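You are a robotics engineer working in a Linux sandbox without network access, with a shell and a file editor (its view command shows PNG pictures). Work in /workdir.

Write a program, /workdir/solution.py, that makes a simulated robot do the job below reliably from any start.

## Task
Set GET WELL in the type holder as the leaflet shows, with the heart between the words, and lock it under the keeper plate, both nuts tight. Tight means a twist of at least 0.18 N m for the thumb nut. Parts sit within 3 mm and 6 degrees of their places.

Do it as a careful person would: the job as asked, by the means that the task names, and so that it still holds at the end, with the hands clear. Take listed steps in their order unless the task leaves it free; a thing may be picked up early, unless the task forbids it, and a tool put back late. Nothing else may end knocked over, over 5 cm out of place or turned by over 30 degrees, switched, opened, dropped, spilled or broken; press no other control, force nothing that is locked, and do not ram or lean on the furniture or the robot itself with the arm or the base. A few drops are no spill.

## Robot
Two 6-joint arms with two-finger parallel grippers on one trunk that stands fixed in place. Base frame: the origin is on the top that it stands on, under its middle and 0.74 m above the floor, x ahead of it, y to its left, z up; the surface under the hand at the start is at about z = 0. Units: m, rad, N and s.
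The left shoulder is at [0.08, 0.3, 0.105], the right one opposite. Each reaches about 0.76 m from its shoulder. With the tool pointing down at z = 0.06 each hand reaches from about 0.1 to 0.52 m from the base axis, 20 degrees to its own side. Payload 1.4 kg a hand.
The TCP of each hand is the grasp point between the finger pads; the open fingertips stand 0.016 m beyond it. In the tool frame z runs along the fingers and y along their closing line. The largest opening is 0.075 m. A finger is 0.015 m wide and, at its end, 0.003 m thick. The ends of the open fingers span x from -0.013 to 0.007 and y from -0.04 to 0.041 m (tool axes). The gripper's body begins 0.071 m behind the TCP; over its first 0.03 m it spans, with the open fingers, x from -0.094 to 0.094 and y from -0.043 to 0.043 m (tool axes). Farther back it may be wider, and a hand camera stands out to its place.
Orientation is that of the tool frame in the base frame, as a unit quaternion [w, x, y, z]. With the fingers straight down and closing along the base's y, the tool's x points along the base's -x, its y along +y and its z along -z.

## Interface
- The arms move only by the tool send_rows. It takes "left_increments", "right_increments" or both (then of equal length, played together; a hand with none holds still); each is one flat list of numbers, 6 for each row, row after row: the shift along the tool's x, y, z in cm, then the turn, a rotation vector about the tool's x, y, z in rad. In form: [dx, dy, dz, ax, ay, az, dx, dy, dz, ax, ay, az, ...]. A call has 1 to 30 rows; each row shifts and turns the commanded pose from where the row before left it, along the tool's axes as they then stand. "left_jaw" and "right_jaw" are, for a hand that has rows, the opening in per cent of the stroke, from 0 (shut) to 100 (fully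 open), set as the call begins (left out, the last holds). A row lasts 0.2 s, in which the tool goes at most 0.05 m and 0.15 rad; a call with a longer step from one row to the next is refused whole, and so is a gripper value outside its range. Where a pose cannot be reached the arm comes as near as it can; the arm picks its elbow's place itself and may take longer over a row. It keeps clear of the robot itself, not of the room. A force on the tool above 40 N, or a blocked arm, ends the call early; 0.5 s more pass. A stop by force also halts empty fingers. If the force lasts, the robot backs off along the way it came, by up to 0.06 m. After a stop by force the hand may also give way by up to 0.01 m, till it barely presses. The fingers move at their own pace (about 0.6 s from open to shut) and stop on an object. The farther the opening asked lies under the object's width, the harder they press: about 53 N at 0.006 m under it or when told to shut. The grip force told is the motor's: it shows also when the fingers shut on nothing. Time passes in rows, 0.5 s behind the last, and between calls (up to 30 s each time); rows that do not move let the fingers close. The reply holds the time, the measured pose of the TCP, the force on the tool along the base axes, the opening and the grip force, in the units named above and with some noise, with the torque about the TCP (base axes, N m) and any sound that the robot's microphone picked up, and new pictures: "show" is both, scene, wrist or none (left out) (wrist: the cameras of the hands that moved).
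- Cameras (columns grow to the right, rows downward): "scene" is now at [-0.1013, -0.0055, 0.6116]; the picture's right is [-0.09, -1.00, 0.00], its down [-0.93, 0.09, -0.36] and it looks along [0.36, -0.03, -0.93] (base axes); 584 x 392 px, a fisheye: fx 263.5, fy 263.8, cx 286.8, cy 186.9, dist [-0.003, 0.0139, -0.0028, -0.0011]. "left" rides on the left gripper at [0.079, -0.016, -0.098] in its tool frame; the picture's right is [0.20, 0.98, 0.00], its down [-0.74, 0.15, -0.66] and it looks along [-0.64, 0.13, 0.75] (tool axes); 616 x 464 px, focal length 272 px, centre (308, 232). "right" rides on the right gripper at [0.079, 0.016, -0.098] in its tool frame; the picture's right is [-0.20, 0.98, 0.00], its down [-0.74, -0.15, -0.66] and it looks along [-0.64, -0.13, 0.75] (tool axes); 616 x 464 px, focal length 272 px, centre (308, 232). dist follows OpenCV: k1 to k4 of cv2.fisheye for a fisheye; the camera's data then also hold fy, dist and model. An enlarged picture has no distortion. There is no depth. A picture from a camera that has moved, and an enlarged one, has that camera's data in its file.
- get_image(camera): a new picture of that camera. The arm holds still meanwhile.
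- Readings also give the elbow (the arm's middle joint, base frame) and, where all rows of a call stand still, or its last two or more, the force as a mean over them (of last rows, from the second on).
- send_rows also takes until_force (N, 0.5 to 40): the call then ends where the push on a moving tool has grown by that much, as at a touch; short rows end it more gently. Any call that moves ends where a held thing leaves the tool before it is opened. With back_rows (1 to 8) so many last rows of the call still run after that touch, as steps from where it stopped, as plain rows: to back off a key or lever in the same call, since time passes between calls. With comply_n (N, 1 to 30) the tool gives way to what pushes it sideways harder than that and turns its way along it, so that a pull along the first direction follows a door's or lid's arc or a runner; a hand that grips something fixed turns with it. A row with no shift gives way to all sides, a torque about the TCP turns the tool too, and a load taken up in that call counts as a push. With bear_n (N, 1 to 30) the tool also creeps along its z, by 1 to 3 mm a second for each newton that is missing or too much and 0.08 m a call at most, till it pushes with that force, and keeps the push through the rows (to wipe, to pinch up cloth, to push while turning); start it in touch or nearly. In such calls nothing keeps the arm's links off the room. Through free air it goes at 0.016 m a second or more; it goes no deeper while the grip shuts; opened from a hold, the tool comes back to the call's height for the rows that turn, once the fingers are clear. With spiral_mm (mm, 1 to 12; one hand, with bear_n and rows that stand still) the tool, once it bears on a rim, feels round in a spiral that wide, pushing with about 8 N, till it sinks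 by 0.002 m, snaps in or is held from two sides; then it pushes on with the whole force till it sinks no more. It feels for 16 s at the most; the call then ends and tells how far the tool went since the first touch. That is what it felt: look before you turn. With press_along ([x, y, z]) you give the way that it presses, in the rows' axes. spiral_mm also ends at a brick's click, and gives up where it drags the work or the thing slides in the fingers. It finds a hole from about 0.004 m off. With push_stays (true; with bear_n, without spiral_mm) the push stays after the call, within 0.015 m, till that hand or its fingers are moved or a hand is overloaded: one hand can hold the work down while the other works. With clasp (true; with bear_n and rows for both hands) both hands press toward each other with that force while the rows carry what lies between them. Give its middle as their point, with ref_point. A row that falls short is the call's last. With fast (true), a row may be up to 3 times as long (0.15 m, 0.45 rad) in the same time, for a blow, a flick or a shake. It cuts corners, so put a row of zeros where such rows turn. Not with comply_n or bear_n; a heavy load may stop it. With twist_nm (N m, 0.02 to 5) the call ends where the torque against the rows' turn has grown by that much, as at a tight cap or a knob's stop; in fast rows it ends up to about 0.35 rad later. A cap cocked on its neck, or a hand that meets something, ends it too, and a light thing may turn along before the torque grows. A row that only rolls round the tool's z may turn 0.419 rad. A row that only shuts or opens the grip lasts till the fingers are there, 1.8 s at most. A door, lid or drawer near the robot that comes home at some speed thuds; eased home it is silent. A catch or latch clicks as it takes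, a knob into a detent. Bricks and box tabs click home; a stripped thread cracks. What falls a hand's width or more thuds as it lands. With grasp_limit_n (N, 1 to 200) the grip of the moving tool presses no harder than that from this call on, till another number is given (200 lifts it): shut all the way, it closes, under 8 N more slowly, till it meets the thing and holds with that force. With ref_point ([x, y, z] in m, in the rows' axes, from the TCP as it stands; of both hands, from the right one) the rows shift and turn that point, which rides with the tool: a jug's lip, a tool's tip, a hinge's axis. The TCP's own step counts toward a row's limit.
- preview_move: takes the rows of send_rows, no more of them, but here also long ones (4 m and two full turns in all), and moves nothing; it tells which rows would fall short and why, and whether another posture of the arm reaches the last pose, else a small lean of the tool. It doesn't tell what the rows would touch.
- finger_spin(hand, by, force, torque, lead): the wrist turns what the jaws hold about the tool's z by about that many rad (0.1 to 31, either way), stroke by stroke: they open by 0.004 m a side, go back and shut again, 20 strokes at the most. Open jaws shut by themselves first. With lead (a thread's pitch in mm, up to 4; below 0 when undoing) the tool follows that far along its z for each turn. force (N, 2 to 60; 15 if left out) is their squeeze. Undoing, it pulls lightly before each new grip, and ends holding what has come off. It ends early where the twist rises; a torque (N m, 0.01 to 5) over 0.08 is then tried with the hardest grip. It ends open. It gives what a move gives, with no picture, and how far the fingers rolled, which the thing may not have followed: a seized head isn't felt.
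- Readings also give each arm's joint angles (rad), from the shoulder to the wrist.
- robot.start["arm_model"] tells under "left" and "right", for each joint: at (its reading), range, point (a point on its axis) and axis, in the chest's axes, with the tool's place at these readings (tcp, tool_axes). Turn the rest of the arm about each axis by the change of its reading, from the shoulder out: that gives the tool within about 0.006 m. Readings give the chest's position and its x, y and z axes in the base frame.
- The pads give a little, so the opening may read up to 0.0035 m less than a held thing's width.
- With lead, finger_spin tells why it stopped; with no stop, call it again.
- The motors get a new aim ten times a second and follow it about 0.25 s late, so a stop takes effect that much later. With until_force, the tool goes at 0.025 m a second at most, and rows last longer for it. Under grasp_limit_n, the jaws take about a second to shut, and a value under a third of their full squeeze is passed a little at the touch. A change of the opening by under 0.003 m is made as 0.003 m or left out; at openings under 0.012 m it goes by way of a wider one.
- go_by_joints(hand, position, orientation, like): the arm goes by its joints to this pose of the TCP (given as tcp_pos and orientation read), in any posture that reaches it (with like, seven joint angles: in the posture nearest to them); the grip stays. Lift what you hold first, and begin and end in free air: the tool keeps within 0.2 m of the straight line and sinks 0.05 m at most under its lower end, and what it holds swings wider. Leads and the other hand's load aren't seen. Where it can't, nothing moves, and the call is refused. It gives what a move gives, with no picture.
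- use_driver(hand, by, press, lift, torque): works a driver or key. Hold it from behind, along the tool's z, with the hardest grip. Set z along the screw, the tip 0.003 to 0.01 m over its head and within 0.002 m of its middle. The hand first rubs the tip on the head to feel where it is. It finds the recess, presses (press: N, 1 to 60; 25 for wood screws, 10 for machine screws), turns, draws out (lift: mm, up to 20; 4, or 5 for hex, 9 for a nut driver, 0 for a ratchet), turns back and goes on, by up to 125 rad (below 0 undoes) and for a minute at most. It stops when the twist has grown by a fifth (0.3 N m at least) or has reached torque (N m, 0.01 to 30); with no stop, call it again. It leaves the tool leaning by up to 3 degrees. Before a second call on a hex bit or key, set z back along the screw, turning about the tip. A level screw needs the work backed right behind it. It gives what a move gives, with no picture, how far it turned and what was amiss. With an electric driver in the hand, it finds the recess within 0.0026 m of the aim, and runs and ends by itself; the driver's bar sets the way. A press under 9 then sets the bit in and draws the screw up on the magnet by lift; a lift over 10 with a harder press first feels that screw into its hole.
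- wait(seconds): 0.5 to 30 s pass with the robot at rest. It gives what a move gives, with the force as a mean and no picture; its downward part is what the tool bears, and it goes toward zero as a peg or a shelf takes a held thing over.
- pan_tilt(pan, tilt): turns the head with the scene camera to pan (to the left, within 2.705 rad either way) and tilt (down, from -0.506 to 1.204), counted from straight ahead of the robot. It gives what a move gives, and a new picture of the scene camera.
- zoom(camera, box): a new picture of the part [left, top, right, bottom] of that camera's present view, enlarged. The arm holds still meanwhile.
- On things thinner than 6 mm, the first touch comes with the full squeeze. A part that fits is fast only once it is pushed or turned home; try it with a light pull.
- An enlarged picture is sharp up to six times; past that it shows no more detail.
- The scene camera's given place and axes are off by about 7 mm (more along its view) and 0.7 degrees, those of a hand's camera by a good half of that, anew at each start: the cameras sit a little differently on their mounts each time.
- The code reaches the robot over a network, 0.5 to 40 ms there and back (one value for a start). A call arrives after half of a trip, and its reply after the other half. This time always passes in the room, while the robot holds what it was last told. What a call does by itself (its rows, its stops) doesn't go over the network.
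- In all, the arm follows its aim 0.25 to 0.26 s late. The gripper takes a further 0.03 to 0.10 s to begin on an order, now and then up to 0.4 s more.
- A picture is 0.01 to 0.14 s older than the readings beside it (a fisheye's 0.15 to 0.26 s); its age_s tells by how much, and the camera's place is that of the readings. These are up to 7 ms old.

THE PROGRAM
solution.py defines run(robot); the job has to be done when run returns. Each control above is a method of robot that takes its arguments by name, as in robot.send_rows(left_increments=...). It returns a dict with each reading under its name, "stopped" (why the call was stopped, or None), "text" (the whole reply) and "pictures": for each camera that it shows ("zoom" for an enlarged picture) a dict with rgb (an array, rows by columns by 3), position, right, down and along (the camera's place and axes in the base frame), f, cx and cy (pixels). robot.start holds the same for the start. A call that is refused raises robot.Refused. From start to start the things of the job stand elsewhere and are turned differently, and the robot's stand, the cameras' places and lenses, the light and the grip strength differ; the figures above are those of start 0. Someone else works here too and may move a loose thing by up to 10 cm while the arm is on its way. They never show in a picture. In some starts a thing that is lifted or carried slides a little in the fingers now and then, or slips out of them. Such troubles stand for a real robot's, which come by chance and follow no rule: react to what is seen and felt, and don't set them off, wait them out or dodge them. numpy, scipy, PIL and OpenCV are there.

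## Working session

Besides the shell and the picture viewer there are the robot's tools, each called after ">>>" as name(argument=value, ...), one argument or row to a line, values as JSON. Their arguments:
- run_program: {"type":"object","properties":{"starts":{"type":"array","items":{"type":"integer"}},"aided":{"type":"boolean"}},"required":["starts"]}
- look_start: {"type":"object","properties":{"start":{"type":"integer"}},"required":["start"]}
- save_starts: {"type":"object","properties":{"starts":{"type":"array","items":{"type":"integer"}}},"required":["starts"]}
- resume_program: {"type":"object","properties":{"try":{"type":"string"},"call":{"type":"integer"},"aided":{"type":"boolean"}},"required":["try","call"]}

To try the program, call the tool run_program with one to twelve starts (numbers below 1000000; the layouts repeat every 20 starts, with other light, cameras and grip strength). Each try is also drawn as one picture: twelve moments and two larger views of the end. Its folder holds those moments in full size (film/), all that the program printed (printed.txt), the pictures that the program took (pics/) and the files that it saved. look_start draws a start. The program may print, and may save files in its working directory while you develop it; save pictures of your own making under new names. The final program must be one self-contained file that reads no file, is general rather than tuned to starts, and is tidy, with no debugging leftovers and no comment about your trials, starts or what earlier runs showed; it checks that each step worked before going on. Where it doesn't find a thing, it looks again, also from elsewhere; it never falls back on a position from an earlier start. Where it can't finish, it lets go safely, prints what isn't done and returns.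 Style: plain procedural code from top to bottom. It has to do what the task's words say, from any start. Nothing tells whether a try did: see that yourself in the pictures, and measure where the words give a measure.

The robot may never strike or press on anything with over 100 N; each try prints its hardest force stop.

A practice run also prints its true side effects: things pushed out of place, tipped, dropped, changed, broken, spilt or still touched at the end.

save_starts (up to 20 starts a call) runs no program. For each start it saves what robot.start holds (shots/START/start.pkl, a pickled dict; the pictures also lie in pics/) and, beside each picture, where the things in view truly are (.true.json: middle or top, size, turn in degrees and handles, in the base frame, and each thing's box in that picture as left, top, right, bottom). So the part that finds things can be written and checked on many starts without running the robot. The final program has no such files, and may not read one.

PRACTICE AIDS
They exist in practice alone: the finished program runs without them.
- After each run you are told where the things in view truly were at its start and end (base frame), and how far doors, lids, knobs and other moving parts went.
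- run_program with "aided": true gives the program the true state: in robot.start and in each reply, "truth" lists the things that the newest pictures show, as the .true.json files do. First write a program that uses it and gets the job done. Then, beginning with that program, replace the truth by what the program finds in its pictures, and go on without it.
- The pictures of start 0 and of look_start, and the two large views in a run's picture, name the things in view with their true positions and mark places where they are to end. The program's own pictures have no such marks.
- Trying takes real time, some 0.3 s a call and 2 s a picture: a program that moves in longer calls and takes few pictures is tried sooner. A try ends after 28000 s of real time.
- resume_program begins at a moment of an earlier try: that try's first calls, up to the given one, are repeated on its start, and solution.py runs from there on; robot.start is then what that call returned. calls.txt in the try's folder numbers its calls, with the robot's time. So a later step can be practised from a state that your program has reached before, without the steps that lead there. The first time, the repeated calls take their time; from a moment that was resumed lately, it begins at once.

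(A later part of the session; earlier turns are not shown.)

```bash
cd /workdir; cat src/c_vision.py src/d_find.py
```

```text
# ---------------------------------------------------------------- pictures

def camera_pose(picture):
    left, _, right = np.linalg.svd(np.c_[picture["right"], picture["down"], picture["along"]])
    pose = shift(1000 * np.array(picture["position"]))
    pose[:3, :3] = left @ right
    return pose


def make_view(picture):
    """A pinhole picture with its camera's pose, a smoothed copy for edges and its level of grain."""
    rgb = np.ascontiguousarray(picture["rgb"][..., :3], np.uint8)
    soft = cv2.GaussianBlur(np.sqrt(rgb.astype(np.float32) + 4), (0, 0), 0.7)
    grain = float(np.median(length(soft[::3, 1::2][:, :200] - soft[::3, ::2][:, :200])))
    return {"rgb": rgb, "soft": soft, "grain": max(0.06, grain), "maps": {}, "f": float(picture["f"]),
            "centre": np.array([picture["cx"], picture["cy"]]) - 0.5, "pose": camera_pose(picture)}


def project(view, points):
    seen = apply(inverse(view["pose"]), points)
    return seen[..., :2] / np.maximum(seen[..., 2:], 1.0) * view["f"] + view["centre"]


def camera_rays(view, pixels):
    flat = (np.asarray(pixels, float) - view["centre"]) / view["f"]
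    return np.concatenate([flat, np.ones_like(flat[..., :1])], -1)


def on_level(view, pixels, height):
    """Where the rays through the pixels meet a level plane."""
    rays = camera_rays(view, pixels) @ view["pose"][:3, :3].T
    eye = view["pose"][:3, 3]
    return eye + rays * (height - eye[2]) / np.minimum(rays[..., 2:], -1e-3)


def in_picture(view, pixels, margin=4):
    rows, columns = view["rgb"].shape[:2]
    return ((pixels > margin) & (pixels < np.array([columns, rows]) - 1 - margin)).all(-1)


def sample(image, pixels):
    pixels = np.asarray(pixels, np.float32)
    return cv2.remap(image, pixels[..., 0], pixels[..., 1], cv2.INTER_LINEAR, borderMode=cv2.BORDER_REPLICATE)


def flat_picture(view, image, pose, half_x, half_y, step):
    """The image as it lies on the x-y plane of a pose, with x to the right and y upward."""
    x, y = np.meshgrid(np.arange(step / 2 - half_x, half_x, step), np.arange(half_y - step / 2, -half_y, -step))
    return sample(image, project(view, apply(pose, np.stack([x, y, 0 * x], -1))))


def outline_mask(view, solids):
    mask = np.zeros(view["rgb"].shape[:2], np.uint8)
    for corners in solids:
        hull = cv2.convexHull(np.round(8 * np.clip(project(view, corners), -4000, 4000)).astype(np.int32))
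        cv2.fillConvexPoly(mask, hull, 1, shift=3)
    return mask > 0


def colours(view, blur=1.0):
    """Red, green and blue, smoothed and kept above zero."""
    return np.moveaxis(cv2.GaussianBlur(view["rgb"].astype(np.float32), (0, 0), blur) + 3, -1, 0)


def hues(view, blur=1.5):
    """How green and how warm each pixel is, whatever its brightness."""
    red, green, blue = np.log(colours(view, blur))
    return green - (red + blue) / 2, red - blue


def mat_mask(view):
    greenness, warmth = hues(view)
    return (greenness > 0.1) & (warmth > -0.55) & (warmth < 0.33)


def square(size):
    return np.ones((max(2, round(size)),) * 2, np.uint8)


def pieces(mask, least):
    """The pixels of each connected piece of a mask that has at least so many."""
    count, labels, stats, _ = cv2.connectedComponentsWithStats(mask.astype(np.uint8))
    return [np.argwhere(labels == k)[:, ::-1].astype(float) for k in range(1, count) if stats[k, 4] >= least]


# ---------------------------------------------------------------- the camera's pose from the mat's grid

def grid_lines(view):
    """Points on the mat's thin bright lines, and the lines' directions there."""
    scale = float(np.clip(0.6 + view["f"] / 600, 1.0, 2.6))
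    on_mat = cv2.erode(mat_mask(view).astype(np.uint8), square(2 * round(2 * scale) + 1), borderValue=0) > 0
    if on_mat.sum() < 2000:
        return np.zeros((0, 2)), np.zeros((0, 2))
    grey = cv2.GaussianBlur(np.log(view["rgb"].astype(np.float32).sum(2) + 20), (0, 0), scale)
    slope_y, slope_x = np.gradient(grey)
    xx, yy = (cv2.Sobel(grey, cv2.CV_32F, dx, dy, ksize=1) for dx, dy in ((2, 0), (0, 2)))
    xy = np.gradient(slope_x, axis=0)
    even, odd = (cv2.GaussianBlur(part, (0, 0), 1.5 * scale) for part in (xx - yy, 2 * xy))
    angle, strength = 0.5 * np.arctan2(-odd, -even), np.hypot(even, odd)
    nx, ny = np.cos(angle), np.sin(angle)
    bend = xx * nx * nx + 2 * xy * nx * ny + yy * ny * ny
    offset = -(slope_x * nx + slope_y * ny) / np.minimum(bend, -1e-9)
    crest = on_mat & (np.abs(offset * nx) <= 0.5) & (np.abs(offset * ny) <= 0.5) & (-bend > 0.6 * strength)
    crest &= strength > 2 * np.percentile(strength[on_mat], 40)
    y, x = np.nonzero(crest)
    keep = slice(None, None, len(x) // 4000 + 1)
    return np.c_[x + (offset * nx)[crest], y + (offset * ny)[crest]][keep], np.c_[-ny[crest], nx[crest]][keep]


def grid_pose(view, guess):
    """The camera's pose in the grid's frame, true in x and y up to whole squares; None if the grid is unclear."""
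    pixels, directions = grid_lines(view)
    if len(pixels) < 300:
        return None
    rays, axes = camera_rays(view, pixels), guess[:3, :3]
    planes = unit(np.cross(rays, np.c_[directions, np.zeros(len(rays))]))
    for width in (0.15, 0.1, 0.06, 0.04, 0.03, 0.03):
        normals = planes @ axes.T
        along = (np.abs(normals[:, 1]) < np.abs(normals[:, 0])).astype(int)
        miss, slopes = normals[np.arange(len(along)), along], np.cross(normals, np.eye(3)[along])
        weighted = slopes.T / (1 + (miss / width) ** 2) ** 2
        axes = turn(np.linalg.solve(weighted @ slopes + np.eye(3), -weighted @ miss))[:3, :3] @ axes
    keep = (np.abs(miss) < 0.12) & (unit(rays @ axes.T)[:, 2] < -0.35)
    rays, across = rays[keep], 1 - along[keep]
    if np.bincount(across, minlength=2).min() < 80:
        return None
    each, ways = np.arange(len(rays)), rays @ axes.T
    spans = -ways[each, across] / ways[:, 2]
    heights = guess[2, 3] - MAT_TOP + np.arange(-20, 20, 0.5)
    waves = np.exp(2j * np.pi * np.outer(heights, spans) / GRID) * unit(ways)[:, 2] ** 2
    sums = np.array([waves[:, across == axis].sum(1) for axis in (0, 1)])
    best = np.abs(sums).sum(0).argmax()
    eye = np.r_[-np.angle(sums[:, best]) * GRID / (2 * np.pi), heights[best]]
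    for width in (3, 2, 1, 0.7, 0.5, 0.3, 0.3, 0.3):
        ways = rays @ axes.T
        spans = -ways[each, across] / ways[:, 2]
        slopes = np.c_[np.eye(2)[across], spans] * (-eye[2] / ways[:, 2:])
        blur = length((slopes @ axes)[:, :2]) / 120
        miss = wrap(eye[across] + eye[2] * spans, GRID) / blur
        slopes = np.c_[np.eye(2)[across], spans, np.cross(ways, slopes)] / blur[:, None]
        weighted = slopes.T / (1 + (miss / width) ** 2) ** 2
        step = np.linalg.solve(weighted @ slopes + 1e-6 * np.eye(6), -weighted @ miss)
        eye, axes = eye + step[:3], turn(step[3:])[:3, :3] @ axes
    spread = np.sqrt(np.diag(np.linalg.inv(weighted @ slopes + 1e-6 * np.eye(6))))
    pose = shift(eye + Z * MAT_TOP)
    pose[:3, :3] = axes
    clear = (np.abs(miss) < 0.4).mean() > 0.66 and spread[3:].max() < 0.01
    return pose if clear and length(difference(pose, guess)[3:]) < 15 * DEGREE else None


# ---------------------------------------------------------------- fitting a thing's edges to a picture

def placed(pose, edges):
    result = (edges.reshape(-1, 4, 3) @ pose[:3, :3].T).reshape(-1, 12)
    result[:, :3] += pose[:3, 3]
    return result


def hidden(view, points, solids):
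    """Which points lie behind any of the convex solids."""
    result = np.zeros(len(points), bool)
    ways = unit(view["pose"][:3, 3] - points)
    for corners in solids:
        faces = ConvexHull(corners).equations
        rates = ways @ faces[:, :3].T
        meets = -(points @ faces[:, :3].T + faces[:, 3]) / np.where(np.abs(rates) < 1e-9, 1e-9, rates)
        enter, leave = np.where(rates < 0, meets, -1e9).max(1), np.where(rates >= 0, meets, 1e9).min(1)
        result |= (enter < leave) & (leave > 0.3)
    return result


def visible_edges(view, shape, pose, others=()):
    edges = placed(pose, shape["edges"])
    ways = unit(view["pose"][:3, 3] - edges[:, :3])
    keep = np.maximum((ways * edges[:, 6:9]).sum(1), (ways * edges[:, 9:]).sum(1)) > 0.1
    keep &= in_picture(view, project(view, edges[:, :3]))
    keep[keep] = ~hidden(view, edges[keep, :3], [apply(pose, core) for core in shape["cores"]] + list(others))
    return shape["edges"][keep]


def nearest_edges(view, edges, width):
    """For each point of placed edges: the normal in the picture, the way to an edge there and that edge's weight."""
    pixels = project(view, edges[:, :3])
    along = unit(project(view, edges[:, :3] + 0.1 * edges[:, 3:6]) - pixels)
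    normals = np.c_[-along[:, 1], along[:, 0]]
    offsets = np.arange(-int(3 * width) - 2.5, int(3 * width) + 2.6, 0.5)
    lines = pixels[:, None] + offsets[:, None] * normals[:, None]
    profiles = sum(sample(view["soft"], lines + k * along[:, None]) for k in range(-2, 3)) / 5
    steps = length(profiles[:, 2:] - profiles[:, :-2])
    before, peak, after = steps[:, :-2], steps[:, 1:-1], steps[:, 2:]
    places = offsets[2:-2] + 0.25 * np.clip((before - after) / np.minimum(before - 2 * peak + after, -1e-6), -2, 2)
    strength = np.clip(np.where((peak > before) & (peak >= after), peak, 0) / view["grain"] - 1.1, 0, 4)
    best = (np.arange(len(edges)), (strength ** 0.7 * np.exp(-0.5 * (places / width) ** 2)).argmax(1))
    return normals, places[best], np.minimum(strength[best] / 2.5, 1)


def fit_edges(view, shape, pose, spread, reach=1.0, others=(), about=None):
    """Moves a shape from pose onto the edges within reach in the picture; gives its pose and how well it matches.

    spread tells how far the shape may lie from the pose `about` along and about each base axis.
    """
    about = pose if about is None else about
    firmness = np.diag(1 / np.square(spread, dtype=float))
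    eye, axes = view["pose"][:3, 3], view["pose"][:3, :3]
    first = max(1.0, reach * view["f"] / length(pose[:3, 3] - eye))
    for count, width in enumerate(np.geomspace(first, 0.8, 8)):
        if count % 3 == 0:
            shown = visible_edges(view, shape, pose, others)
        if len(shown) < 12:
            return pose, 0.0
        edges = placed(pose, shown)
        normals, miss, weights = nearest_edges(view, edges, width)
        seen = (edges[:, :3] - eye) @ axes
        slopes = np.c_[normals, -(normals * seen[:, :2]).sum(1) / seen[:, 2]] * view["f"] / seen[:, 2:] @ axes.T
        slopes = np.c_[slopes, np.cross(edges[:, :3] - pose[:3, 3], slopes)]
        weighted = slopes.T * weights / (1 + (miss / width) ** 2) ** 2 * min(1, 200 / len(miss)) / width ** 2
        pull = weighted @ miss + firmness @ difference(about, pose)
        pose = nudged(pose, np.linalg.solve(weighted @ slopes + firmness, pull))
    _, miss, weights = nearest_edges(view, placed(pose, shown), 1.0)
    return pose, float(np.mean(weights * np.exp(-0.5 * miss ** 2)))


def edge_maps(view, size):
    """For eight directions, how strong an edge lies within so many pixels of each pixel."""
    if size not in view["maps"]:
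        down, across = np.gradient(cv2.GaussianBlur(view["soft"], (0, 0), 1.0), axis=(0, 1))
        maps = []
        for angle in np.arange(8) * np.pi / 8:
            ahead = length(across * np.cos(angle) + down * np.sin(angle))
            aside = length(down * np.cos(angle) - across * np.sin(angle))
            strength = np.tanh(np.maximum(ahead - 1.5 * aside, 0) / (2 * view["grain"])).astype(np.float32)
            maps.append(cv2.blur(cv2.dilate(strength, np.ones((size, size), np.uint8)), (size, size)))
        view["maps"][size] = np.pad(maps, ((0, 0), (1, 1), (1, 1)), constant_values=0.25)
    return view["maps"][size]


def search_edges(view, shape, pose, spread, shifts, angles=(0,), others=(), tries=5):
    """Tries a shape at all the shifts and turns about z, fits the likeliest places and gives the best fit."""
    shown = visible_edges(view, shape, pose, others)
    if len(shown) < 12:
        return pose, 0.0
    shown = shown[::len(shown) // 300 + 1]
    gap = np.sort(length(shifts - shifts[0]))[1]
    maps = edge_maps(view, int(0.5 * gap * view["f"] / length(pose[:3, 3] - view["pose"][:3, 3]) + 0.5) * 2 + 1)
    scores = []
    for angle in angles:
        edges = placed(nudged(pose, np.r_[0, 0, 0, Z * angle]), shown)
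        along = project(view, edges[:, :3] + 0.1 * edges[:, 3:6]) - project(view, edges[:, :3])
        kinds = np.round(np.arctan2(along[:, 0], -along[:, 1]) * 8 / np.pi).astype(int) % 8
        pixels = np.clip(project(view, edges[:, :3] + shifts[:, None]) + 1.5, 0, np.array(maps.shape[:0:-1]) - 1)
        scores.append(maps[kinds, pixels[..., 1].astype(int), pixels[..., 0].astype(int)].mean(1))
    scores, fits = np.array(scores), []
    for _ in range(tries):
        angle, place = np.unravel_index(scores.argmax(), scores.shape)
        start = nudged(pose, np.r_[shifts[place], Z * angles[angle]])
        fits.append(fit_edges(view, shape, start, spread, 0.7 * gap, others, pose))
        scores[:, length(shifts - shifts[place]) < 1.6 * gap] = 0
    return max(fits, key=lambda fit: fit[1])


def lattice(gap, *reaches):
    """Shifts a gap apart, within a reach along each of x, y and z."""
    return np.array(list(itertools.product(*[np.arange(-(r // gap), r // gap + 1) * gap for r in reaches])), float)


# ---------------------------------------------------------------- finding the things in a picture

def tilted(angles, axes=1, spin=4):
    """Turns that tilt a thing by the angles (in degrees) about so many of its level axes, at every heading."""
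    ways = [np.array([np.sin(a), np.cos(a), 0]) for a in np.arange(axes) * np.pi / axes]
    tilts = np.array([turn(way * angle * DEGREE) for angle in angles for way in ways])
    return (np.array([turn(Z * a) for a in np.arange(0, 360, spin) * DEGREE])[:, None] @ tilts).reshape(-1, 4, 4)


# How a thing may rest, the commonest way first: the turns, how many to try, how far the tilt may differ, and a bonus.
RESTING = {
    "block": [(tilted([0]), 2, 0.015, 0.06), (tilted([14, 28], 6), 5, 0.15, 0), (tilted([90]), 2, 0.04, 0.03),
              (tilted([90, 107]) @ turn(Z * np.pi / 2), 2, 0.08, 0.02), (tilted([180]), 2, 0.03, 0.03),
              (tilted(range(42, 170, 14), 12, 8), 8, 0.2, 0)],
    "nut": [(tilted([0], spin=360), 1, 0.02, 0.06), (tilted([180], spin=360), 1, 0.02, 0.03),
            (tilted([56, 90]), 3, 0.05, 0.02), (tilted(range(15, 170, 15), spin=10), 5, 0.2, 0)]}
CLEAR_MERITS = {"block": 2.05, "nut": 1.75}
SIGN_STEP, MAP_STEP = 0.4, 2.0
SIGNS = sign_masks(SIGN_STEP)


def colour_masks(view, kind):
    """Masks of the pixels that may show a block's brass, or a nut's dark grey at several limits of brightness."""
    scale = view["f"] / view["pose"][2, 3]
    red, green, blue = colours(view, 1.0 if kind == "block" else 1.5)
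    if kind == "block":
        yellow = np.log(np.maximum(green, 0.75 * red) / blue)
        brass = (yellow > np.clip(np.median(yellow), 0, 0.3) + 0.33) & (red > 0.6 * green)
        brass = cv2.morphologyEx(brass.astype(np.uint8), cv2.MORPH_OPEN, square(0.6 * scale))
        return [cv2.morphologyEx(brass, cv2.MORPH_CLOSE, square(1.5 * scale)) > 0]
    greenness, warmth = hues(view)
    grey = (greenness < 0.12) & (np.abs(warmth) < 0.45)
    masks = [green < np.where(grey, limit, share * limit) for share in (0, 0.3) for limit in (110, 80, 58, 42)]
    return [cv2.morphologyEx(mask.astype(np.uint8), cv2.MORPH_OPEN, square(3 * scale + 1)) > 0 for mask in masks]


def widths_of(view, pixels):
    """The least and the greatest width of a patch, if it lies just above the table."""
    middle = pixels.mean(0)
    distance = length(on_level(view, middle, 17) - view["pose"][:3, 3]) * unit(camera_rays(view, middle))[2] ** 1.5
    return np.sort(cv2.minAreaRect(pixels.astype(np.float32))[1]) * distance / view["f"]


def patches(view, kind, covering):
    """The pixels of each patch that is coloured and sized like things of a kind, leaving out what the solids cover."""
    covered = cv2.dilate(outline_mask(view, covering).astype(np.uint8), square(2.5 * view["f"] / view["pose"][2, 3])) > 0
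    narrowest, shortest, longest = {"block": (10, 16, 85), "nut": (14, 22, 48)}[kind]
    found = []
    for mask in colour_masks(view, kind):
        for pixels in pieces(mask & ~covered, 40):
            width, size = widths_of(view, pixels)
            compact = len(pixels) > 0.2 * cv2.contourArea(cv2.convexHull(pixels.astype(np.int32)))
            again = any(length(pixels.mean(0) - other.mean(0)) < 0.2 * len(other) ** 0.5 and len(pixels) > 0.85 * len(other)
                        for other in found)
            if width > narrowest and shortest < size < longest and compact and not again and in_picture(view, pixels, 0).all():
                found.append(pixels)
    return found


def outline_guesses(view, kind, pixels, turns, count, highest):
    """The poses, out of the given turns and up to a height above the table, whose outlines are most like a patch."""
    ways = np.c_[np.cos(np.arange(24) * np.pi / 12), np.sin(np.arange(24) * np.pi / 12)]
    corners = (CORNERS[kind] - MIDDLES[kind]) @ turns[:, :3, :3].transpose(0, 2, 1)
    heights, middle = MAT_TOP / 2 + 1 - corners[..., 2].min(1, keepdims=True), pixels.mean(0, keepdims=True)
    outlines = ((project(view, corners + on_level(view, middle, heights)[:, None]) - middle) @ ways.T).max(1)
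    outline, drops = ((pixels - middle) @ ways.T).max(0), view["pose"][2, 3] - heights
    scales = np.clip(outline.mean() / outlines.mean(1, keepdims=True), 1, drops / (drops - highest))
    miss = outline - scales * outlines
    offsets = miss @ ways / 12
    errors = (miss - offsets @ ways.T).std(1)
    poses = turns.copy()
    poses[:, :3, 3] = on_level(view, middle + offsets, view["pose"][2, 3] - drops / scales) - turns[:, :3, :3] @ MIDDLES[kind]
    guesses = []
    for _ in range(count):
        guesses.append(poses[errors.argmin()])
        alike = (np.abs(poses[:, :3, 0] @ guesses[-1][:3, 0]) > 0.97) & (poses[:, :3, 2] @ guesses[-1][:3, 2] > 0.97)
        errors[alike] = np.inf
    return guesses


def facing(view, pose):
    """How squarely a block's face is turned to the camera, from -1 to 1."""
    return unit(view["pose"][:3, 3] - apply(pose, Z * BLOCK_TOP)) @ pose[:3, 2]


def read_sign(view, pose):
    """The sign on a block's face, how well it matches, and the block's pose turned to the sign's top."""
    if facing(view, pose) < 0.3:
        return None, 0.0, pose
    face = pose @ shift(Z * (BLOCK_TOP + 0.5))
    _, green, blue = (np.log(flat_picture(view, colour, face, 8, 9, SIGN_STEP) + 2) for colour in colours(view, 0.6))
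    eye = apply(inverse(face), view["pose"][:3, 3])
    relief, blur = eye[:2] / eye[2] * [1, -1] / SIGN_STEP, max(1.0, 0.9 * length(eye) / view["f"] / SIGN_STEP)
    matches = []
    for (name, mask), half_turns in itertools.product(SIGNS.items(), (0, 1)):
        mask = np.rot90(mask, 2 * half_turns).astype(np.float32)
        mask = np.max([cv2.warpAffine(mask, np.c_[np.eye(2), share * relief], mask.shape[::-1]) for share in (-0.5, 0, 0.5)], 0)
        pattern = cv2.GaussianBlur(mask, (0, 0), blur)[3:-3, 2:-2].copy()
        match = max(cv2.matchTemplate(ink, pattern, cv2.TM_CCOEFF_NORMED).max() for ink in (-green, 0.7 * blue - green))
        matches.append((float(match), name, half_turns))
    match, name, half_turns = max(matches)
    return (name, match, pose @ turn(Z * np.pi * half_turns)) if match > 0.72 else (None, 0.0, pose)


def fit_thing(view, kind, pose, spread, reach, others):
    """A sighting of a thing near a pose: its pose, its sign, and a merit for how well the picture bears them out."""
    if reach > 3:
        pose, score = search_edges(view, SHAPES[kind], pose, spread, lattice(2, reach, reach, 0), others=others, tries=2)
    else:
        pose, score = fit_edges(view, SHAPES[kind], pose, spread, reach, others)
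    sign, match, pose = read_sign(view, pose) if kind == "block" and score > 0.3 else (None, 0.0, pose)
    blank = kind == "block" and sign is None and facing(view, pose) > 0.5
    return {"kind": kind, "pose": pose, "sign": sign, "match": match, "score": score,
            "merit": score + 0.4 * match - 0.15 * blank + 0.9}


def overlap(view, pixels, corners):
    """How much of a patch and of the outline of some corners is common to both."""
    patch, outline = np.zeros(view["rgb"].shape[:2], np.uint8), outline_mask(view, [corners])
    cv2.fillConvexPoly(patch, cv2.convexHull(pixels.astype(np.int32)), 1)
    return (outline & (patch > 0)).sum() / (outline | (patch > 0)).sum()


def best_of(fits):
    return max(fits, key=lambda fit: fit["merit"])


def fit_patch(view, kind, pixels, others):
    """The block or nut that a patch shows, in whatever way it rests; from near, also on top of other things."""
    fits, near = [], view["pose"][2, 3] < 400
    for highest, (turns, count, sway, bonus) in itertools.product((0, 40) if near else (0,), RESTING[kind][:6 if near else -1]):
        for guess in outline_guesses(view, kind, pixels, turns, count, highest):
            fit = fit_thing(view, kind, guess, [4, 4, 3 + highest / 20, sway, sway, 0.15], 1.3 if kind == "block" else 8, others)
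            fit["merit"] += overlap(view, pixels, apply(fit["pose"], CORNERS[kind])) - 0.9 + bonus - highest / 1000
            fits.append(fit)
        if best_of(fits)["merit"] > CLEAR_MERITS[kind]:
            break
    return best_of(fits)


def fit_touching(view, kind, pixels, covering, others):
    """The things that a patch shows: one, or several blocks that touch, which are peeled off one by one."""
    size = widths_of(view, pixels)[1]
    whole = [fit_patch(view, kind, pixels, others)] if size < 50 else []
    if kind == "nut" or size < 30 or (whole and whole[0]["merit"] > 1.55):
        return whole
    along = pixels @ np.linalg.eigh(np.cov(pixels.T))[1][:, 1]
    along = (along - along.min()) / np.ptp(along) * size
    first = best_of([fit_patch(view, kind, end, others) for depth in (18, 25) for end in (pixels[along < depth], pixels[along > size - depth])])
    if first["merit"] < max([1.3] + [fit["merit"] for fit in whole]):
        return whole
    hull, covering = cv2.convexHull(pixels.astype(np.float32)), covering + solids_of([first])
    rests = [rest for rest in patches(view, kind, covering) if cv2.pointPolygonTest(hull, rest.mean(0), False) > 0]
    return [first] + [fit for rest in rests if len(rest) < 0.85 * len(pixels)
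                      for fit in fit_touching(view, kind, rest, covering, others + solids_of([first]))]


def one_each(fits):
    """The sightings that are worth noting, only the best where several show the same thing."""
    fits = sorted((fit for fit in fits if fit["merit"] > 1.3 and -8 < middle_of(fit)[2] < 70), key=lambda fit: -fit["merit"])
    return [fit for k, fit in enumerate(fits) if all(length(middle_of(fit) - middle_of(other)) > 14 for other in fits[:k])]


def things_in(view, hand=(), known=(), near=None):
    """The blocks and nuts that a picture shows besides the hand and the known things; all, or those about a point."""
    fits = []
    for kind in ("block", "nut"):
        covering = [*hand, *solids_of([thing for thing in known if thing["kind"] == kind])]
        for pixels in patches(view, kind, covering):
            if near is None or length(on_level(view, pixels, near[2]) - near).min() < 28:
                fits += fit_touching(view, kind, pixels, covering, [*hand, *solids_of(known)])
    return one_each(fits)


def fit_plate(view, about, others):
    """The keeper plate near a pose: on its rest, on the mat, or lying across other things."""
    fits = []
    lying = [standing(*about[:2, 3], height, heading(about)) @ turn(Y * slope) for height, slope in
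             ((15, 0), (6, 0), (30, 0), (42, 0), (15, 0.07), (15, -0.07), (28, 0.17), (28, -0.17), (38, 0.08), (38, -0.08))]
    for pose in [about] + lying:
        pose, score = search_edges(view, PLATE, pose, [20, 20, 5, 0.1, 0.1, 0.05], lattice(2.5, 25, 25, 0),
                                   np.arange(-3, 4) * DEGREE, others)
        fits.append({"kind": "plate", "pose": pose, "sign": None, "match": 0.0, "score": score, "merit": score + 1})
        if score > 0.7:
            break
    return best_of(fits)


def top_view(views, level):
    """The pictures joined into one of a level plane, as a camera would see it from far above."""
    top = {"f": 1e5 / MAP_STEP, "centre": np.array([279.5, 159.5]),
           "pose": standing(280, -140, 1e5 + level, np.pi / 2) @ DOWNWARD, "rgb": np.zeros((320, 560, 3), np.uint8)}
    points = on_level(top, np.dstack(np.meshgrid(np.arange(560), np.arange(320))), level)
    best = np.ones(points.shape[:2])
    for view in views:
        pixels = project(view, points)
        off_centre = np.abs(2 * pixels / view["rgb"].shape[1::-1] - 1).max(-1)
        top["rgb"][off_centre < best] = sample(view["rgb"], pixels)[off_centre < best]
        best = np.minimum(best, off_centre)
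    return top


def find_bar(top, mask, level, size, widest):
    """The pose of the long piece of a mask that is nearest to a size, or None."""
    bars = []
    for pixels in pieces(cv2.morphologyEx(mask.astype(np.uint8), cv2.MORPH_CLOSE, square(3)), 60):
        middle, sides, angle = cv2.minAreaRect(on_level(top, pixels, level)[:, :2].astype(np.float32))
        angle = angle * DEGREE + (np.pi / 2 if sides[1] > sides[0] else 0)
        if abs(max(sides) - size) < 0.25 * size and min(sides) < widest:
            bars.append((abs(max(sides) - size), standing(*middle, level, angle)))
    return min(bars, key=lambda bar: bar[0])[1] if bars else None


def find_holder_and_plate(views):
    """Where the scene's pictures show the holder, by its red stripe, and the blue plate, as far as they show them."""
    top = top_view(views, HOLDER_TOP)
    red, green, blue = colours(top, 0.5)
    stripe = find_bar(top, (red > 1.45 * green) & (red > 1.35 * blue), HOLDER_TOP, 180, 14)
    plate = find_bar(top, (blue > 1.5 * red) & (blue > 1.25 * green), REST_TOP + PLATE_THICKNESS, 236, 65)
    found = {} if plate is None else {"plate": plate @ shift(-Z * PLATE_THICKNESS)}
    if stripe is not None:
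        mat, sides = mat_mask(top).astype(np.float32), [stripe @ turn(Z * angle) @ shift(Y * 32.5) for angle in (0, np.pi)]
        found["holder"] = min(sides, key=lambda side: flat_picture(top, mat, side, 110, 14, MAP_STEP).mean())
    return found
```

```bash
cd /workdir; cat dev/shim.py dev/w1.py dev/ed.py dev/brief.sh dev/seg.sh dev/dv.py dev/rp.py dev/b2.py; ls dev; nproc; df -h /workdir | tail -1
```

```text
# ======== dev shim
import lzma as _lz, pickle as _pk, traceback as _tb, time as _time, base64 as _b64
np.set_printoptions(precision=2,suppress=True,linewidth=170)
LOG=[]
class Spy:
    def __init__(s,robot):
        s.r=robot;s.start=robot.start;s.Refused=robot.Refused;s.keep('start',{},robot.start)
    def keep(s,name,kw,r):
        e={k:v for k,v in r.items() if k!='pictures'};e['pictures']={}
        for c,p in r.get('pictures',{}).items():
            e['pictures'][c]={k:v for k,v in p.items() if k!='rgb'}
        LOG.append((name,kw,e))
    def __getattr__(s,name):
        def f(**kw):
            try: r=getattr(s.r,name)(**kw)
            except s.Refused as x: LOG.append((name,kw,str(x)));raise
            s.keep(name,kw,r);return r
        return f
def say(*a): print('[%d]'%(len(LOG)-1),*[round(float(x),2) if isinstance(x,(float,np.floating)) else x for x in a])
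def dd(a,b): return (difference(a,b)*[1,1,1,1/DEGREE,1/DEGREE,1/DEGREE]).round(1)
def ps(p): return '(%.1f %.1f %.1f yaw %.1f tilt %.1f)'%(*p[:3,3],heading(p)/DEGREE,tilt_of(p)/DEGREE)
def watch(name,after):
    f=globals()[name]
    def g(*a,**k):
        n=len(LOG);r=f(*a,**k);after(r,len(LOG)-n,*a,**k);return r
    globals()[name]=g
_run=globals().get('run')
def run(robot):
    t=_time.process_time()
    try: globals().get('experiment',_run)(Spy(robot))
    except Exception: print(_tb.format_exc())
    finally:
        if 'REPLAY' not in globals(): _pk.dump(_lz.compress(_pk.dumps(LOG)),open('log.pkl','wb'))
        print('calls',len(LOG),'cpu %.0f'%(_time.process_time()-t));print('\n'*3000)
def thaw(robot):
    import zlib
    w=_pk.loads(zlib.decompress(_b64.b64decode(STATE)));w['robot']=robot
    for a in w['arms'].values(): a['robot']=robot
    for t in w['things']:
        for i in t.pop('gi',[]): t['grip']=SETTING_GRIPS[t['kind']][i]
    return w
def tn(t): return '%s:%s'%(t['kind'],t['sign'])
def _tl(w): return ['%s%s %.2f/%.2f %s%s%s'%(t['sign'] or t['kind'],'' if tilt_of(t['pose'])<.1 else '/t%d'%(tilt_of(t['pose'])/DEGREE),t['match'],t['merit'],middle_of(t).round().astype(int),'!' if t['seen_by'] else '','T' if t['taken'] else '') for t in w['things'] if t['seat'] is None]
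_LT=[]
def _things(w,tag):
    l=_tl(w);new=[x for x in l if x not in _LT];_LT[:]=l
    if new or tag=='survey': say(tag,' | '.join(l if tag=='survey' else new))
watch('survey',lambda r,n,w:(_things(w,'survey'),say('shift',w['scene_shift'][:3,3])))
watch('look_about',lambda r,n,w,a,*k:_things(w,'  about'))
SC=[]
def _sc(name):
    f=globals()[name]
    def g(view,shape,*a,**k):
        r=f(view,shape,*a,**k);SC.append(([n for n in SHAPES if SHAPES[n] is shape]+['?'])[0][0]+'%.2f'%r[1]);return r
    globals()[name]=g
_sc('fit_edges');_sc('search_edges')
def sc(n=4):
    r=' '.join(SC[-n:]);SC.clear();return r
watch('find_holder',lambda r,n,w:say('holder',ps(w['holder']['pose']),n))
watch('choose_grip',lambda r,n,w,t,s:say('grip',tn(t),ps(t['pose']),*(['NONE'] if r is None else [r[0]['name'],'w',r[1]['width'],'set' if any(r[1] is g for g in SETTING_GRIPS[t['kind']]) else 'relay','lean %.0f'%(lean_of(t['pose']@r[1]['tool'])/DEGREE),'play',r[2]]),'calls',n))
watch('find_again',lambda r,n,w,a,t,v:say(' found',r,tn(t),ps(t['pose']),'s %.2f m %.2f %.2f'%(t.get('score',0),t.get('merit',0),t['match'])))
watch('study',lambda r,n,w,t:say(' studied',tn(t),n))
def hs(t):
    off=inverse(t['grip']['tool'])@inverse(t['held']);return 'held off %s %s'%(off[:3,3].round(1),(turn_of(off)/DEGREE).round(1))
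watch('pick_up',lambda r,n,w,a,t,g,p:say(' picked',n,'gap %.1f'%gap_now(a),hs(t),t['seen_held'],sc(3)))
watch('choose_spot',lambda r,n,w,a,s:say(' spot',ps(r)))
watch('lay_down',lambda r,n,w,a,s:say(' laid',n))
def _si(r,n,w,a,s,reach):
    R=w['holder']['pose'][:3,:3];d=r@R
    say('  sight',(d.mean(0) if len(d)>2 else d.ravel()).round(1),'max %.1f'%length(r[:,:2]).max(),hs(a['load']),ps(w['holder']['pose']),sc(3),'F',a['reading'][a['name']+'_force'])
watch('sight',_si)
watch('sits_right',lambda r,n,w,a,t,s:say(' sits',r,tn(t),dd(inverse(w['holder']['pose'])@t['pose'],s),sc(3)))
watch('free_hands',lambda r,n,w:say('freed',w['fallen'] and ps(w['fallen']['pose'])))
watch('fit_arm',lambda r,n,arm,S:say('calibrated',arm['name'],arm['offsets']*1e3,arm['mount'][:3,3],'grid',ps(arm['grid']),len(S)))
watch('turn_nut',lambda r,n,w,a,s,o:say('  turn',r,'h %.1f'%(s[2,3]-11),'T',a['reading'][a['name']+'_ft_torque'],'gf',a['reading'][a['name']+'_gripper_force'],'roll %.2f'%polar(a,tool_now(a))[5]))
watch('draw_tight',lambda r,n,w,a,s:say('  tight',r,n,'h %.1f'%(s[2,3]-11),[e[2][a['name']+'_ft_torque'][2] for e in LOG[-n:]]))
MV=[]
watch('move_to',lambda r,n,a,t,within=1.0,points=HAND_POINTS,**k:(MV.append(n),say('   move_to off',n,'%.1f/%.1f'%(farthest(tool_now(a),t,points),within),'elbow %.2f'%joints_now(a)[2]) if farthest(tool_now(a),t,points)>within+1 else 0))
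def sub(f,a,b):
    s=open('/workdir/src/'+f).read();assert s.count(a)==1,(f,a,s.count(a));open('/workdir/src/'+f,'w').write(s.replace(a,b))
def redef(f,name,new):
    import re
    s=open('/workdir/src/'+f).read();a=s.index('def '+name+'(');m=re.search(r'\n\n\n(?=\S)|\n*\Z',s[a:]);
    open('/workdir/src/'+f,'w').write(s[:a]+new.strip('\n')+s[a+m.start():])
#!/bin/bash
for d in /workdir/runs/$1_*; do echo "== $(basename $d): taps $(grep -c ' sight ' $d/printed.txt) picks $(grep -c ' picked ' $d/printed.txt) off $(grep -c 'move_to off' $d/printed.txt)"; grep -E 'Trying|Not done|GET WELL|Traceback|Error|^calls|sits False|found False' $d/printed.txt | cut -c1-${2:-170} | uniq -c | head -${3:-14}; grep ' tight ' $d/printed.txt | sed -E 's/(\[[0-9]+\]) +tight (\w+ [0-9]+ h \S+).*, (.*, .*)\]/\1 \2 \3/' | tr '\n' ';'; echo; done
#!/bin/bash
# seg.sh RUN from to [width]
grep -v '^$' /workdir/runs/$1/printed.txt | awk -v a=$2 -v b=$3 '/^\[[0-9]+\]/{n=substr($1,2)+0} n>=a&&n<=b' | cut -c1-${4:-200}
import glob,os,sys,json,pickle
for f in sorted(glob.glob('/workdir/src/[a-y]_*.py')): exec(compile(open(f).read(),f,'exec'))
sys.path.append('/workdir');from mont import mont
from io0 import loadpic,loadrun
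np.set_printoptions(precision=3,suppress=True,linewidth=170)
def V(f):
    if not f.startswith('/'): f=glob.glob('/workdir/runs/'+f.split(':')[0]+'*/pics/'+f.split(':')[1]+'*.png')[-1]
    v=make_view(loadpic(f));v['file']=f;return v
def draw(v,items,s=2,crop=None,gamma=0.7):
    im=cv2.resize((255*(v['rgb'][:,:,::-1]/255.)**gamma).astype('u1'),None,fx=s,fy=s,interpolation=cv2.INTER_CUBIC)
    for k,P in enumerate(items):
        for u,w in (project(v,P[:,:3])+.5)*s-.5:
            if 1<u<im.shape[1]-2 and 1<w<im.shape[0]-2: im[int(round(w)),int(round(u))-1:int(round(u))+1]=[(255,0,255),(255,255,0),(0,0,255),(0,255,0)][k%4]
    if crop is not None:
        c=(project(v,crop[0])*s).astype(int);h=crop[1];im=cv2.copyMakeBorder(im,h,h,h,h,0)[max(0,c[1]):max(0,c[1])+2*h,max(0,c[0]):max(0,c[0])+2*h]
    return im
def bundle(obs,model,par,fixed,widths=(3,2,2,1.5,1.5,1,1,.8,.8),damp=3.):
    """obs: dicts view,pose,spread,(others),(key),(arg); poses sharing key are one"""
    names=[k for k in par if k not in fixed];K=len(names);keys=sorted({o.setdefault('key',i) for i,o in enumerate(obs)},key=str)
    for o in obs: o.setdefault('about',o['pose'])
    for wd in widths:
        H=np.zeros((K+6*len(keys),)*2);b=np.zeros(len(H));sc=[]
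        for o in obs:
            v=o['view'];arg=o.get('arg',());M=model(par,*arg);E=M['edges'];vis=visible_edges(v,M,o['pose'],o.get('others',()))
            ok=(E[:,None,:6]==vis[None,:,:6]).all(2).any(1)
            e=placed(o['pose'],E[ok]);w_=max(.7,wd*v['f']/900);n,m,w=nearest_edges(v,e,w_);p0=project(v,e[:,:3])
            J=np.zeros((len(m),len(H)));i=K+6*keys.index(o['key'])
            for k in range(K): J[:,k]=((project(v,apply(o['pose'],model({**par,names[k]:par[names[k]]+1e-4},*arg)['edges'][ok,:3]))-p0)*n).sum(1)/1e-4
            for k in range(6): J[:,i+k]=((project(v,apply(nudged(o['pose'],np.eye(6)[k]*1e-5),E[ok,:3]))-p0)*n).sum(1)/1e-5
            W=w/(1+(m/w_)**2)**2;H+=(J.T*W)@J;b+=(J.T*W)@m;F=1/np.square(o['spread'],dtype=float);H[i:i+6,i:i+6]+=np.diag(F);b[i:i+6]+=F*difference(o['about'],o['pose'])
            sc.append(np.mean(w*np.exp(-.5*m*m)))
        dx=np.linalg.solve(H+np.diag([damp]*K+[1e-6]*6*len(keys)),b)
        for k in range(K): par[names[k]]+=dx[k]
        for o in obs: i=K+6*keys.index(o['key']);o['pose']=nudged(o['pose'],dx[i:i+6])
    print(np.round(sc,2));print({k:round(float(v),2) for k,v in par.items()})
def tool_read(r,h):
    q=r[h+'_orientation'];T=shift(1000*np.array(r[h+'_tcp_pos']));T[:3,:3]=Rotation.from_quat([*q[1:],q[0]]).as_matrix();return T
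import lzma
def rundir(name): return glob.glob('/workdir/runs/'+name)[0] if '*' in name else '/workdir/runs/'+name
def loadlog(name):
    d=rundir(name);L=pickle.loads(lzma.decompress(pickle.load(open(d+'/log.pkl','rb'))))
    by={}
    for f in sorted(glob.glob(d+'/pics/*.png'),key=lambda f:int(os.path.basename(f).split('_')[0])): by.setdefault(os.path.basename(f)[:-4].split('_')[1],[]).append(f)
    for n,kw,r in L:
        if isinstance(r,dict):
            for c,p in r['pictures'].items(): p['file']=by[c].pop(0) if by.get(c) else None
    return L
def pic(L,i,c=None):
    P=L[i][2]['pictures'];p=dict(P[c or list(P)[0]]);p['rgb']=cv2.imread(p['file'])[:,:,::-1].copy();return p
def truth0(s):
    th={}
    for c in ['scene','left','right']:
        for t in json.load(open(f'/workdir/shots/{s%20}/pics/000_{c}.true.json'))['things']: th[(t['name'],tuple(t['centre']))]=t
    return list(th.values())
"""replay: rp(run, upto, code='own'|'new') -> (globals, world); snapshot for resume"""
from dv import *
import io,contextlib,base64,zlib
class Halt(BaseException): pass
class Replay:
    class Refused(Exception): pass
    def __init__(s,L,upto): s.L=L;s.i=0;s.upto=upto;s.start=s.get(0)
    def get(s,i):
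        r=s.L[i][2]
        if isinstance(r,str): raise s.Refused(r)
        return {**r,'pictures':{c:pic(s.L,i,c) for c in r['pictures']}}
    def __getattr__(s,name):
        def f(**kw):
            s.i+=1
            if s.i>s.upto or s.i>=len(s.L): raise Halt()
            assert s.L[s.i][0]==name,(s.i,name,s.L[s.i][0])
            return s.get(s.i)
        return f
def rp(run,upto,hook=None,quiet=True):
    g={'REPLAY':1};exec(compile(open(rundir(run)+'/solution.py').read(),'sol','exec'),g);W=[]
    f=g['make_way'];g['make_way']=lambda w,*a:(W.append(w),f(w,*a))[1]
    if hook: hook(g)
    with contextlib.redirect_stdout(io.StringIO()) if quiet else contextlib.nullcontext():
        try: g['_run'](g['Spy'](Replay(loadlog(run),upto)))
        except Halt: pass
    return g,W[-1]
def freeze(g,w):
    w['robot']=None
    for a in w['arms'].values():
        a['robot']=None;a['reading']={k:v for k,v in a['reading'].items() if k!='pictures'}
    for t in w['things']:
        if 'grip' in t: t['gi']=[i for i,x in enumerate(g['SETTING_GRIPS'][t['kind']]) if x is t['grip']]
    return pickle.dumps(w)
if __name__=='__main__':
    run,upto=sys.argv[1],int(sys.argv[2]);g,w=rp(run,upto);L=loadlog(run)
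    for n,a in w['arms'].items():
        v=make_view(pic(L,0,n));a.setdefault('lens',{'f':v['f'],'centre':v['centre'],'size':np.array(v['rgb'].shape[1::-1])})
    open('/workdir/dev/st_%s_%d.py'%(run,upto),'w').write("STATE=%r\n"%base64.b64encode(zlib.compress(freeze(g,w))))
from dv import *
import sys
L=loadlog(sys.argv[1]);ims=[]
for i in map(int,sys.argv[2:]):
    while not (isinstance(L[i][2],dict) and L[i][2]['pictures']): i-=1
    p=pic(L,i);im=(255*(p['rgb'][:,:,::-1]/255.)**0.75).astype('u1');im=cv2.resize(im,(480,362),interpolation=cv2.INTER_AREA);cv2.putText(im,str(i),(5,22),0,0.8,(0,0,255),2);ims.append(im)
while len(ims)%3: ims.append(0*ims[0])
cv2.imwrite('/tmp/a.png',np.vstack([np.hstack(ims[k:k+3]) for k in range(0,len(ims),3)]))
V.pkl
a1.py
a10.py
a11.py
a12.py
a13.py
a14.py
a15.py
a16.py
a17.py
a18.py
a19.py
a2.py
a20.py
a21.py
a22.py
a23.py
a24.py
a25.py
a26.py
a27.py
a3.py
a4.py
a5.py
a6.py
a7.py
a8.py
a9.py
b1.py
b10.py
b11.py
b12.py
b13.py
b2.py
b3.py
b4.py
b5.py
b6.py
b7.py
b8.py
b9.py
brief.sh
c1.py
c2.py
c3.py
c4.py
c5.py
c6.py
dv.py
e1.py
e2.py
e3.py
e4.py
e5.py
ed.py
edge0.py
fo_021_start28.pkl
fo_021_start30.pkl
fo_021_start40.pkl
fo_021_start41.pkl
fo_021_start45.pkl
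fo_021_start47.pkl
found.pkl
grid0.py
io0.py
kin0.py
lib0.py
rp.py
seg.sh
shim.py
signs.pkl
src_018
src_021
st_010_start3_801.py
w1.py
x1.py
x2.py
x3.py
x4.py
x5.py
x6.py
2
/dev/vda        252G  4.4G   77G   6% /
```

```bash
cd /workdir; dev/brief.sh 021 170 30; cat dev/c3.py dev/c4.py
```

```text
== 021_start28: taps 54 picks 23 off 7
      1 Trying the G in pocket 1 again, as the right arm stopped: stopped in row 5 (right hand): the held thing left the tool; the commanded pose is now the measured one.
      1 Trying the G in pocket 1 again, as something is in the way of the right hand.
      1 Trying the G in pocket 1 again, as the block is no longer under the hand.
      1 Trying the E in pocket 2 again, as the block does not go home.
      1 Trying the heart in pocket 4 again, as the right arm stopped: stopped in row 5 (right hand): the held thing left the tool; the commanded pose is now the measured one.
      1 Trying the W in pocket 5 again, as the right arm stopped: stopped in row 5 (right hand): the held thing left the tool; the commanded pose is now the measured one.
      1 Trying the E in pocket 6 again, as the right arm stopped: stopped in row 10 (right hand): the held thing left the tool; the commanded pose is now the measured one.
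      1 Trying the E in pocket 6 again, as the right arm stopped: stopped in row 17 (right hand): the held thing left the tool; the commanded pose is now the measured one.
      1 Trying the E in pocket 6 again, as the right arm stopped: stopped in row 7 (right hand): the held thing left the tool; the commanded pose is now the measured one.
      1 [783]  found False nut:None (317.4 -212.0 11.5 yaw 94.5 tilt 64.5) s 0.93 m 1.52 0.00
      1 [787]  found False nut:None (317.4 -212.0 11.5 yaw 94.5 tilt 64.5) s 0.93 m 1.52 0.00
      1 [792]  found False nut:None (317.4 -212.0 11.5 yaw 94.5 tilt 64.5) s 0.93 m 1.52 0.00
      1 Trying the left nut again, as the nut is no longer under the hand.
      1 Trying the left nut again, as the right arm stopped: stopped in row 9 (right hand): the held thing left the tool; the commanded pose is now the measured one.
      1 Trying the right nut again, as the right arm stopped: stopped in row 6 (right hand): the held thing left the tool; the commanded pose is now the measured one.
      1 GET WELL is set, with the heart between the words, and both nuts are tight.
      1 calls 1248 cpu 178
[1012] True 5 h -1.3 0.36, 0.42;[1229] True 5 h -0.6 0.36, 0.39;[1242] True 3 h -0.9 0.38, 0.44;
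== 021_start30: taps 38 picks 18 off 3
      1 [401]  found False block:E (402.9 187.8 7.1 yaw 46.7 tilt 0.3) s 0.80 m 2.17 0.91
      1 [406]  found False block:E (402.9 187.8 7.1 yaw 46.7 tilt 0.3) s 0.80 m 2.17 0.91
      1 Trying the left nut again, as something is in the way of the right hand.
      1 Trying the left nut again, as the right arm stopped: stopped in row 16 (right hand): the held thing left the tool; the commanded pose is now the measured one.
      1 Trying the right nut again, as the right arm stopped: stopped in row 9 (right hand): the held thing left the tool; the commanded pose is now the measured one.
      1 GET WELL is set, with the heart between the words, and both nuts are tight.
      1 calls 1180 cpu 147
[991]   tight True 2 h -0.1 [0.39, 0.42];[1163] True 5 h -0.6 0.35, 0.41;[1174]   tight True 2 h -1.0 [0.36, 0.45];
== 021_start40: taps 36 picks 22 off 7
      1 Trying the heart in pocket 4 again, as the right arm stopped: stopped in row 10 (right hand): the held thing left the tool; the commanded pose is now the measured one.
      1 Trying the heart in pocket 4 again, as the right arm stopped: stopped in row 5 (right hand): the held thing left the tool; the commanded pose is now the measured one.
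      5 Trying the heart in pocket 4 again, as something lies on the spot that seemed free.
      1 Trying the W in pocket 5 again, as the right arm stopped: stopped in row 5 (right hand): the held thing left the tool; the commanded pose is now the measured one.
      1 Trying the W in pocket 5 again, as something lies on the spot that seemed free.
      1 Trying the L in pocket 7 again, as the right arm stopped: stopped in row 5 (right hand): the held thing left the tool; the commanded pose is now the measured one.
      1 [650]  found False block:L (352.6 220.2 3.3 yaw -111.1 tilt 0.2) s 0.86 m 2.22 0.97
      1 [658]  found False block:L (352.6 220.2 3.3 yaw -111.1 tilt 0.2) s 0.86 m 2.22 0.97
      1 [662]  found False block:L (352.6 220.2 3.3 yaw -111.1 tilt 0.2) s 0.86 m 2.22 0.97
      1 [667]  found False block:L (352.6 220.2 3.3 yaw -111.1 tilt 0.2) s 0.86 m 2.22 0.97
      1 Trying the left nut again, as the right arm stopped: stopped in row 2 (right hand): the held thing left the tool; the commanded pose is now the measured one.
      1 Trying the left nut again, as something is in the way of the right hand.
      1 Trying the left nut again, as the right arm stopped: stopped in row 13 (right hand): the held thing left the tool; the commanded pose is now the measured one.
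      1 GET WELL is set, with the heart between the words, and both nuts are tight.
      1 calls 1267 cpu 125
[1111]   tight True 2 h -0.1 [0.36, 0.44];[1251] True 13 h -0.1 0.4, 0.42;[1261]   tight True 2 h -0.3 [0.33, 0.47];
== 021_start41: taps 36 picks 19 off 4
      1 [120]  found False block:E (458.2 111.5 3.6 yaw 170.5 tilt 0.2) s 0.88 m 2.20 0.95
      1 [126]  found False block:E (458.2 111.5 3.6 yaw 170.5 tilt 0.2) s 0.88 m 2.20 0.95
      1 [130]  found False block:E (458.2 111.5 3.6 yaw 170.5 tilt 0.2) s 0.88 m 2.20 0.95
      1 [135]  found False block:E (458.2 111.5 3.6 yaw 170.5 tilt 0.2) s 0.88 m 2.20 0.95
      1 Trying the E in pocket 6 again, as something is in the way of the right hand.
      3 Trying the left nut again, as something is in the way of the right hand.
      1 Trying the left nut again, as the nut is no longer under the hand.
      1 Trying the left nut again, as the right arm stopped: stopped in row 12 (right hand): the held thing left the tool; the commanded pose is now the measured one.
      1 Trying the right nut again, as the right arm stopped: stopped in row 7 (right hand): the held thing left the tool; the commanded pose is now the measured one.
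      1 GET WELL is set, with the heart between the words, and both nuts are tight.
      1 calls 1028 cpu 115
[862] True 6 h -0.4 0.35, 0.45;[1012] True 4 h 0.0 0.37, 0.41;[1022] True 3 h -0.3 0.37, 0.44;
== 021_start43: taps 34 picks 19 off 3
      1 Trying the T in pocket 3 again, as the fingers have missed their hold.
     18 Trying the left nut again, as the type holder is not where it was.
      1 Not done: the left nut, the right nut; the left nut takes too many tries.
      1 calls 1049 cpu 319

== 021_start44: taps 41 picks 17 off 5
      1 Trying the L in pocket 8 again, as the right arm stopped: out of reach.
      1 Trying the L in pocket 8 again, as the right arm stopped: stopped in row 9 (right hand): the arm was blocked (arm near the robot's body); the commanded pose is now the me
      1 Trying the right nut again, as the right arm stopped: stopped in row 16 (right hand): the held thing left the tool; the commanded pose is now the measured one.
      1 GET WELL is set, with the heart between the words, and both nuts are tight.
      1 calls 900 cpu 109
[723] True 5 h 0.1 0.33, 0.42;[884] True 8 h -0.0 0.36, 0.4;[894]   tight True 2 h -0.7 [0.35, 0.46];
== 021_start45: taps 40 picks 13 off 3
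      1 Trying the G in pocket 1 again, as the left arm stopped: out of reach.
      1 Trying the T in pocket 3 again, as the block is no longer under the hand.
      1 Trying the left nut again, as the right arm stopped: stopped in row 2 (right hand): the held thing left the tool; the commanded pose is now the measured one.
      1 Trying the left nut again, as the right arm stopped: stopped in row 16 (right hand): the held thing left the tool; the commanded pose is now the measured one.
      1 Trying the left nut again, as the right arm stopped: stopped in row 17 (right hand): the held thing left the tool; the commanded pose is now the measured one.
      1 Trying the left nut again, as the right arm stopped: stopped in row 7 (right hand): the held thing left the tool; the commanded pose is now the measured one.
      3 Trying the left nut again, as the right arm stopped: stopped in row 17 (right hand): the held thing left the tool; the commanded pose is now the measured one.
      1 Trying the right nut again, as the right arm stopped: stopped in row 2 (right hand): the held thing left the tool; the commanded pose is now the measured one.
      1 GET WELL is set, with the heart between the words, and both nuts are tight.
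      1 calls 862 cpu 90
[691] True 3 h -0.2 0.36, 0.4;[846] True 3 h -0.4 0.4, 0.4;[856]   tight True 2 h -0.6 [0.41, 0.43];
== 021_start47: taps 43 picks 14 off 4
      1 Trying the T in pocket 3 again, as the block is no longer under the hand.
      1 [212]  found False block:T (256.3 179.8 6.0 yaw -80.2 tilt 0.2) s 0.84 m 2.25 0.92
      1 [222]  found False block:T (256.3 179.8 6.0 yaw -80.2 tilt 0.2) s 0.84 m 2.25 0.92
      1 [226]  found False block:T (256.3 179.8 6.0 yaw -80.2 tilt 0.2) s 0.84 m 2.25 0.92
      1 [231]  found False block:T (256.3 179.8 6.0 yaw -80.2 tilt 0.2) s 0.84 m 2.25 0.92
      1 [407]  found False block:L (322.6 213.2 5.7 yaw 150.3 tilt 0.2) s 0.77 m 2.17 0.96
      1 GET WELL is set, with the heart between the words, and both nuts are tight.
      1 calls 850 cpu 89
[698] True 6 h -0.1 0.39, 0.42;[833] True 6 h -0.2 0.37, 0.4;[844] True 3 h -0.5 0.43, 0.47;
from dv import *
run,h,a,b=sys.argv[1],sys.argv[2],int(sys.argv[3]),int(sys.argv[4])
L=loadlog(run)
for j in range(a,b+1):
    r=L[j][2]
    if isinstance(r,dict) and 'time' in r: print(j,L[j][0][:4],len(L[j][1].get(h+'_increments',[]))//6,{k:v for k,v in L[j][1].items() if 'incr' not in k and L[j][0]=='send_rows'},np.delete(r[h+'_joint angles'],2),(1000*np.array(r[h+'_tcp_pos'])).round(1),r[h+'_finger_gap'],r[h+'_gripper_force'],r[h+'_force'],r[h+'_ft_torque'],(r.get('stopped') or '')[:70],[l for l in r['text'].split('\n') if 'out of reach' in l] or '')
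    else: print(j,L[j][0],r['text'][:200] if L[j][0]=='preview_move' else '')
"""find the call numbers of mishaps"""
import sys,re,glob
for d in sorted(glob.glob('/workdir/runs/'+sys.argv[1]+'_*')):
    ls=[l for l in open(d+'/printed.txt').read().split('\n') if l]
    for k,l in enumerate(ls):
        if l.startswith('Trying') and re.search(sys.argv[2],l):
            p=[x for x in ls[:k] if x[0]=='['][-1];n=[x for x in ls[k:] if x[0]=='['][:1]
            print(d[-11:],p[:110],'=>',n[0][:6] if n else '',l[7:70])
```

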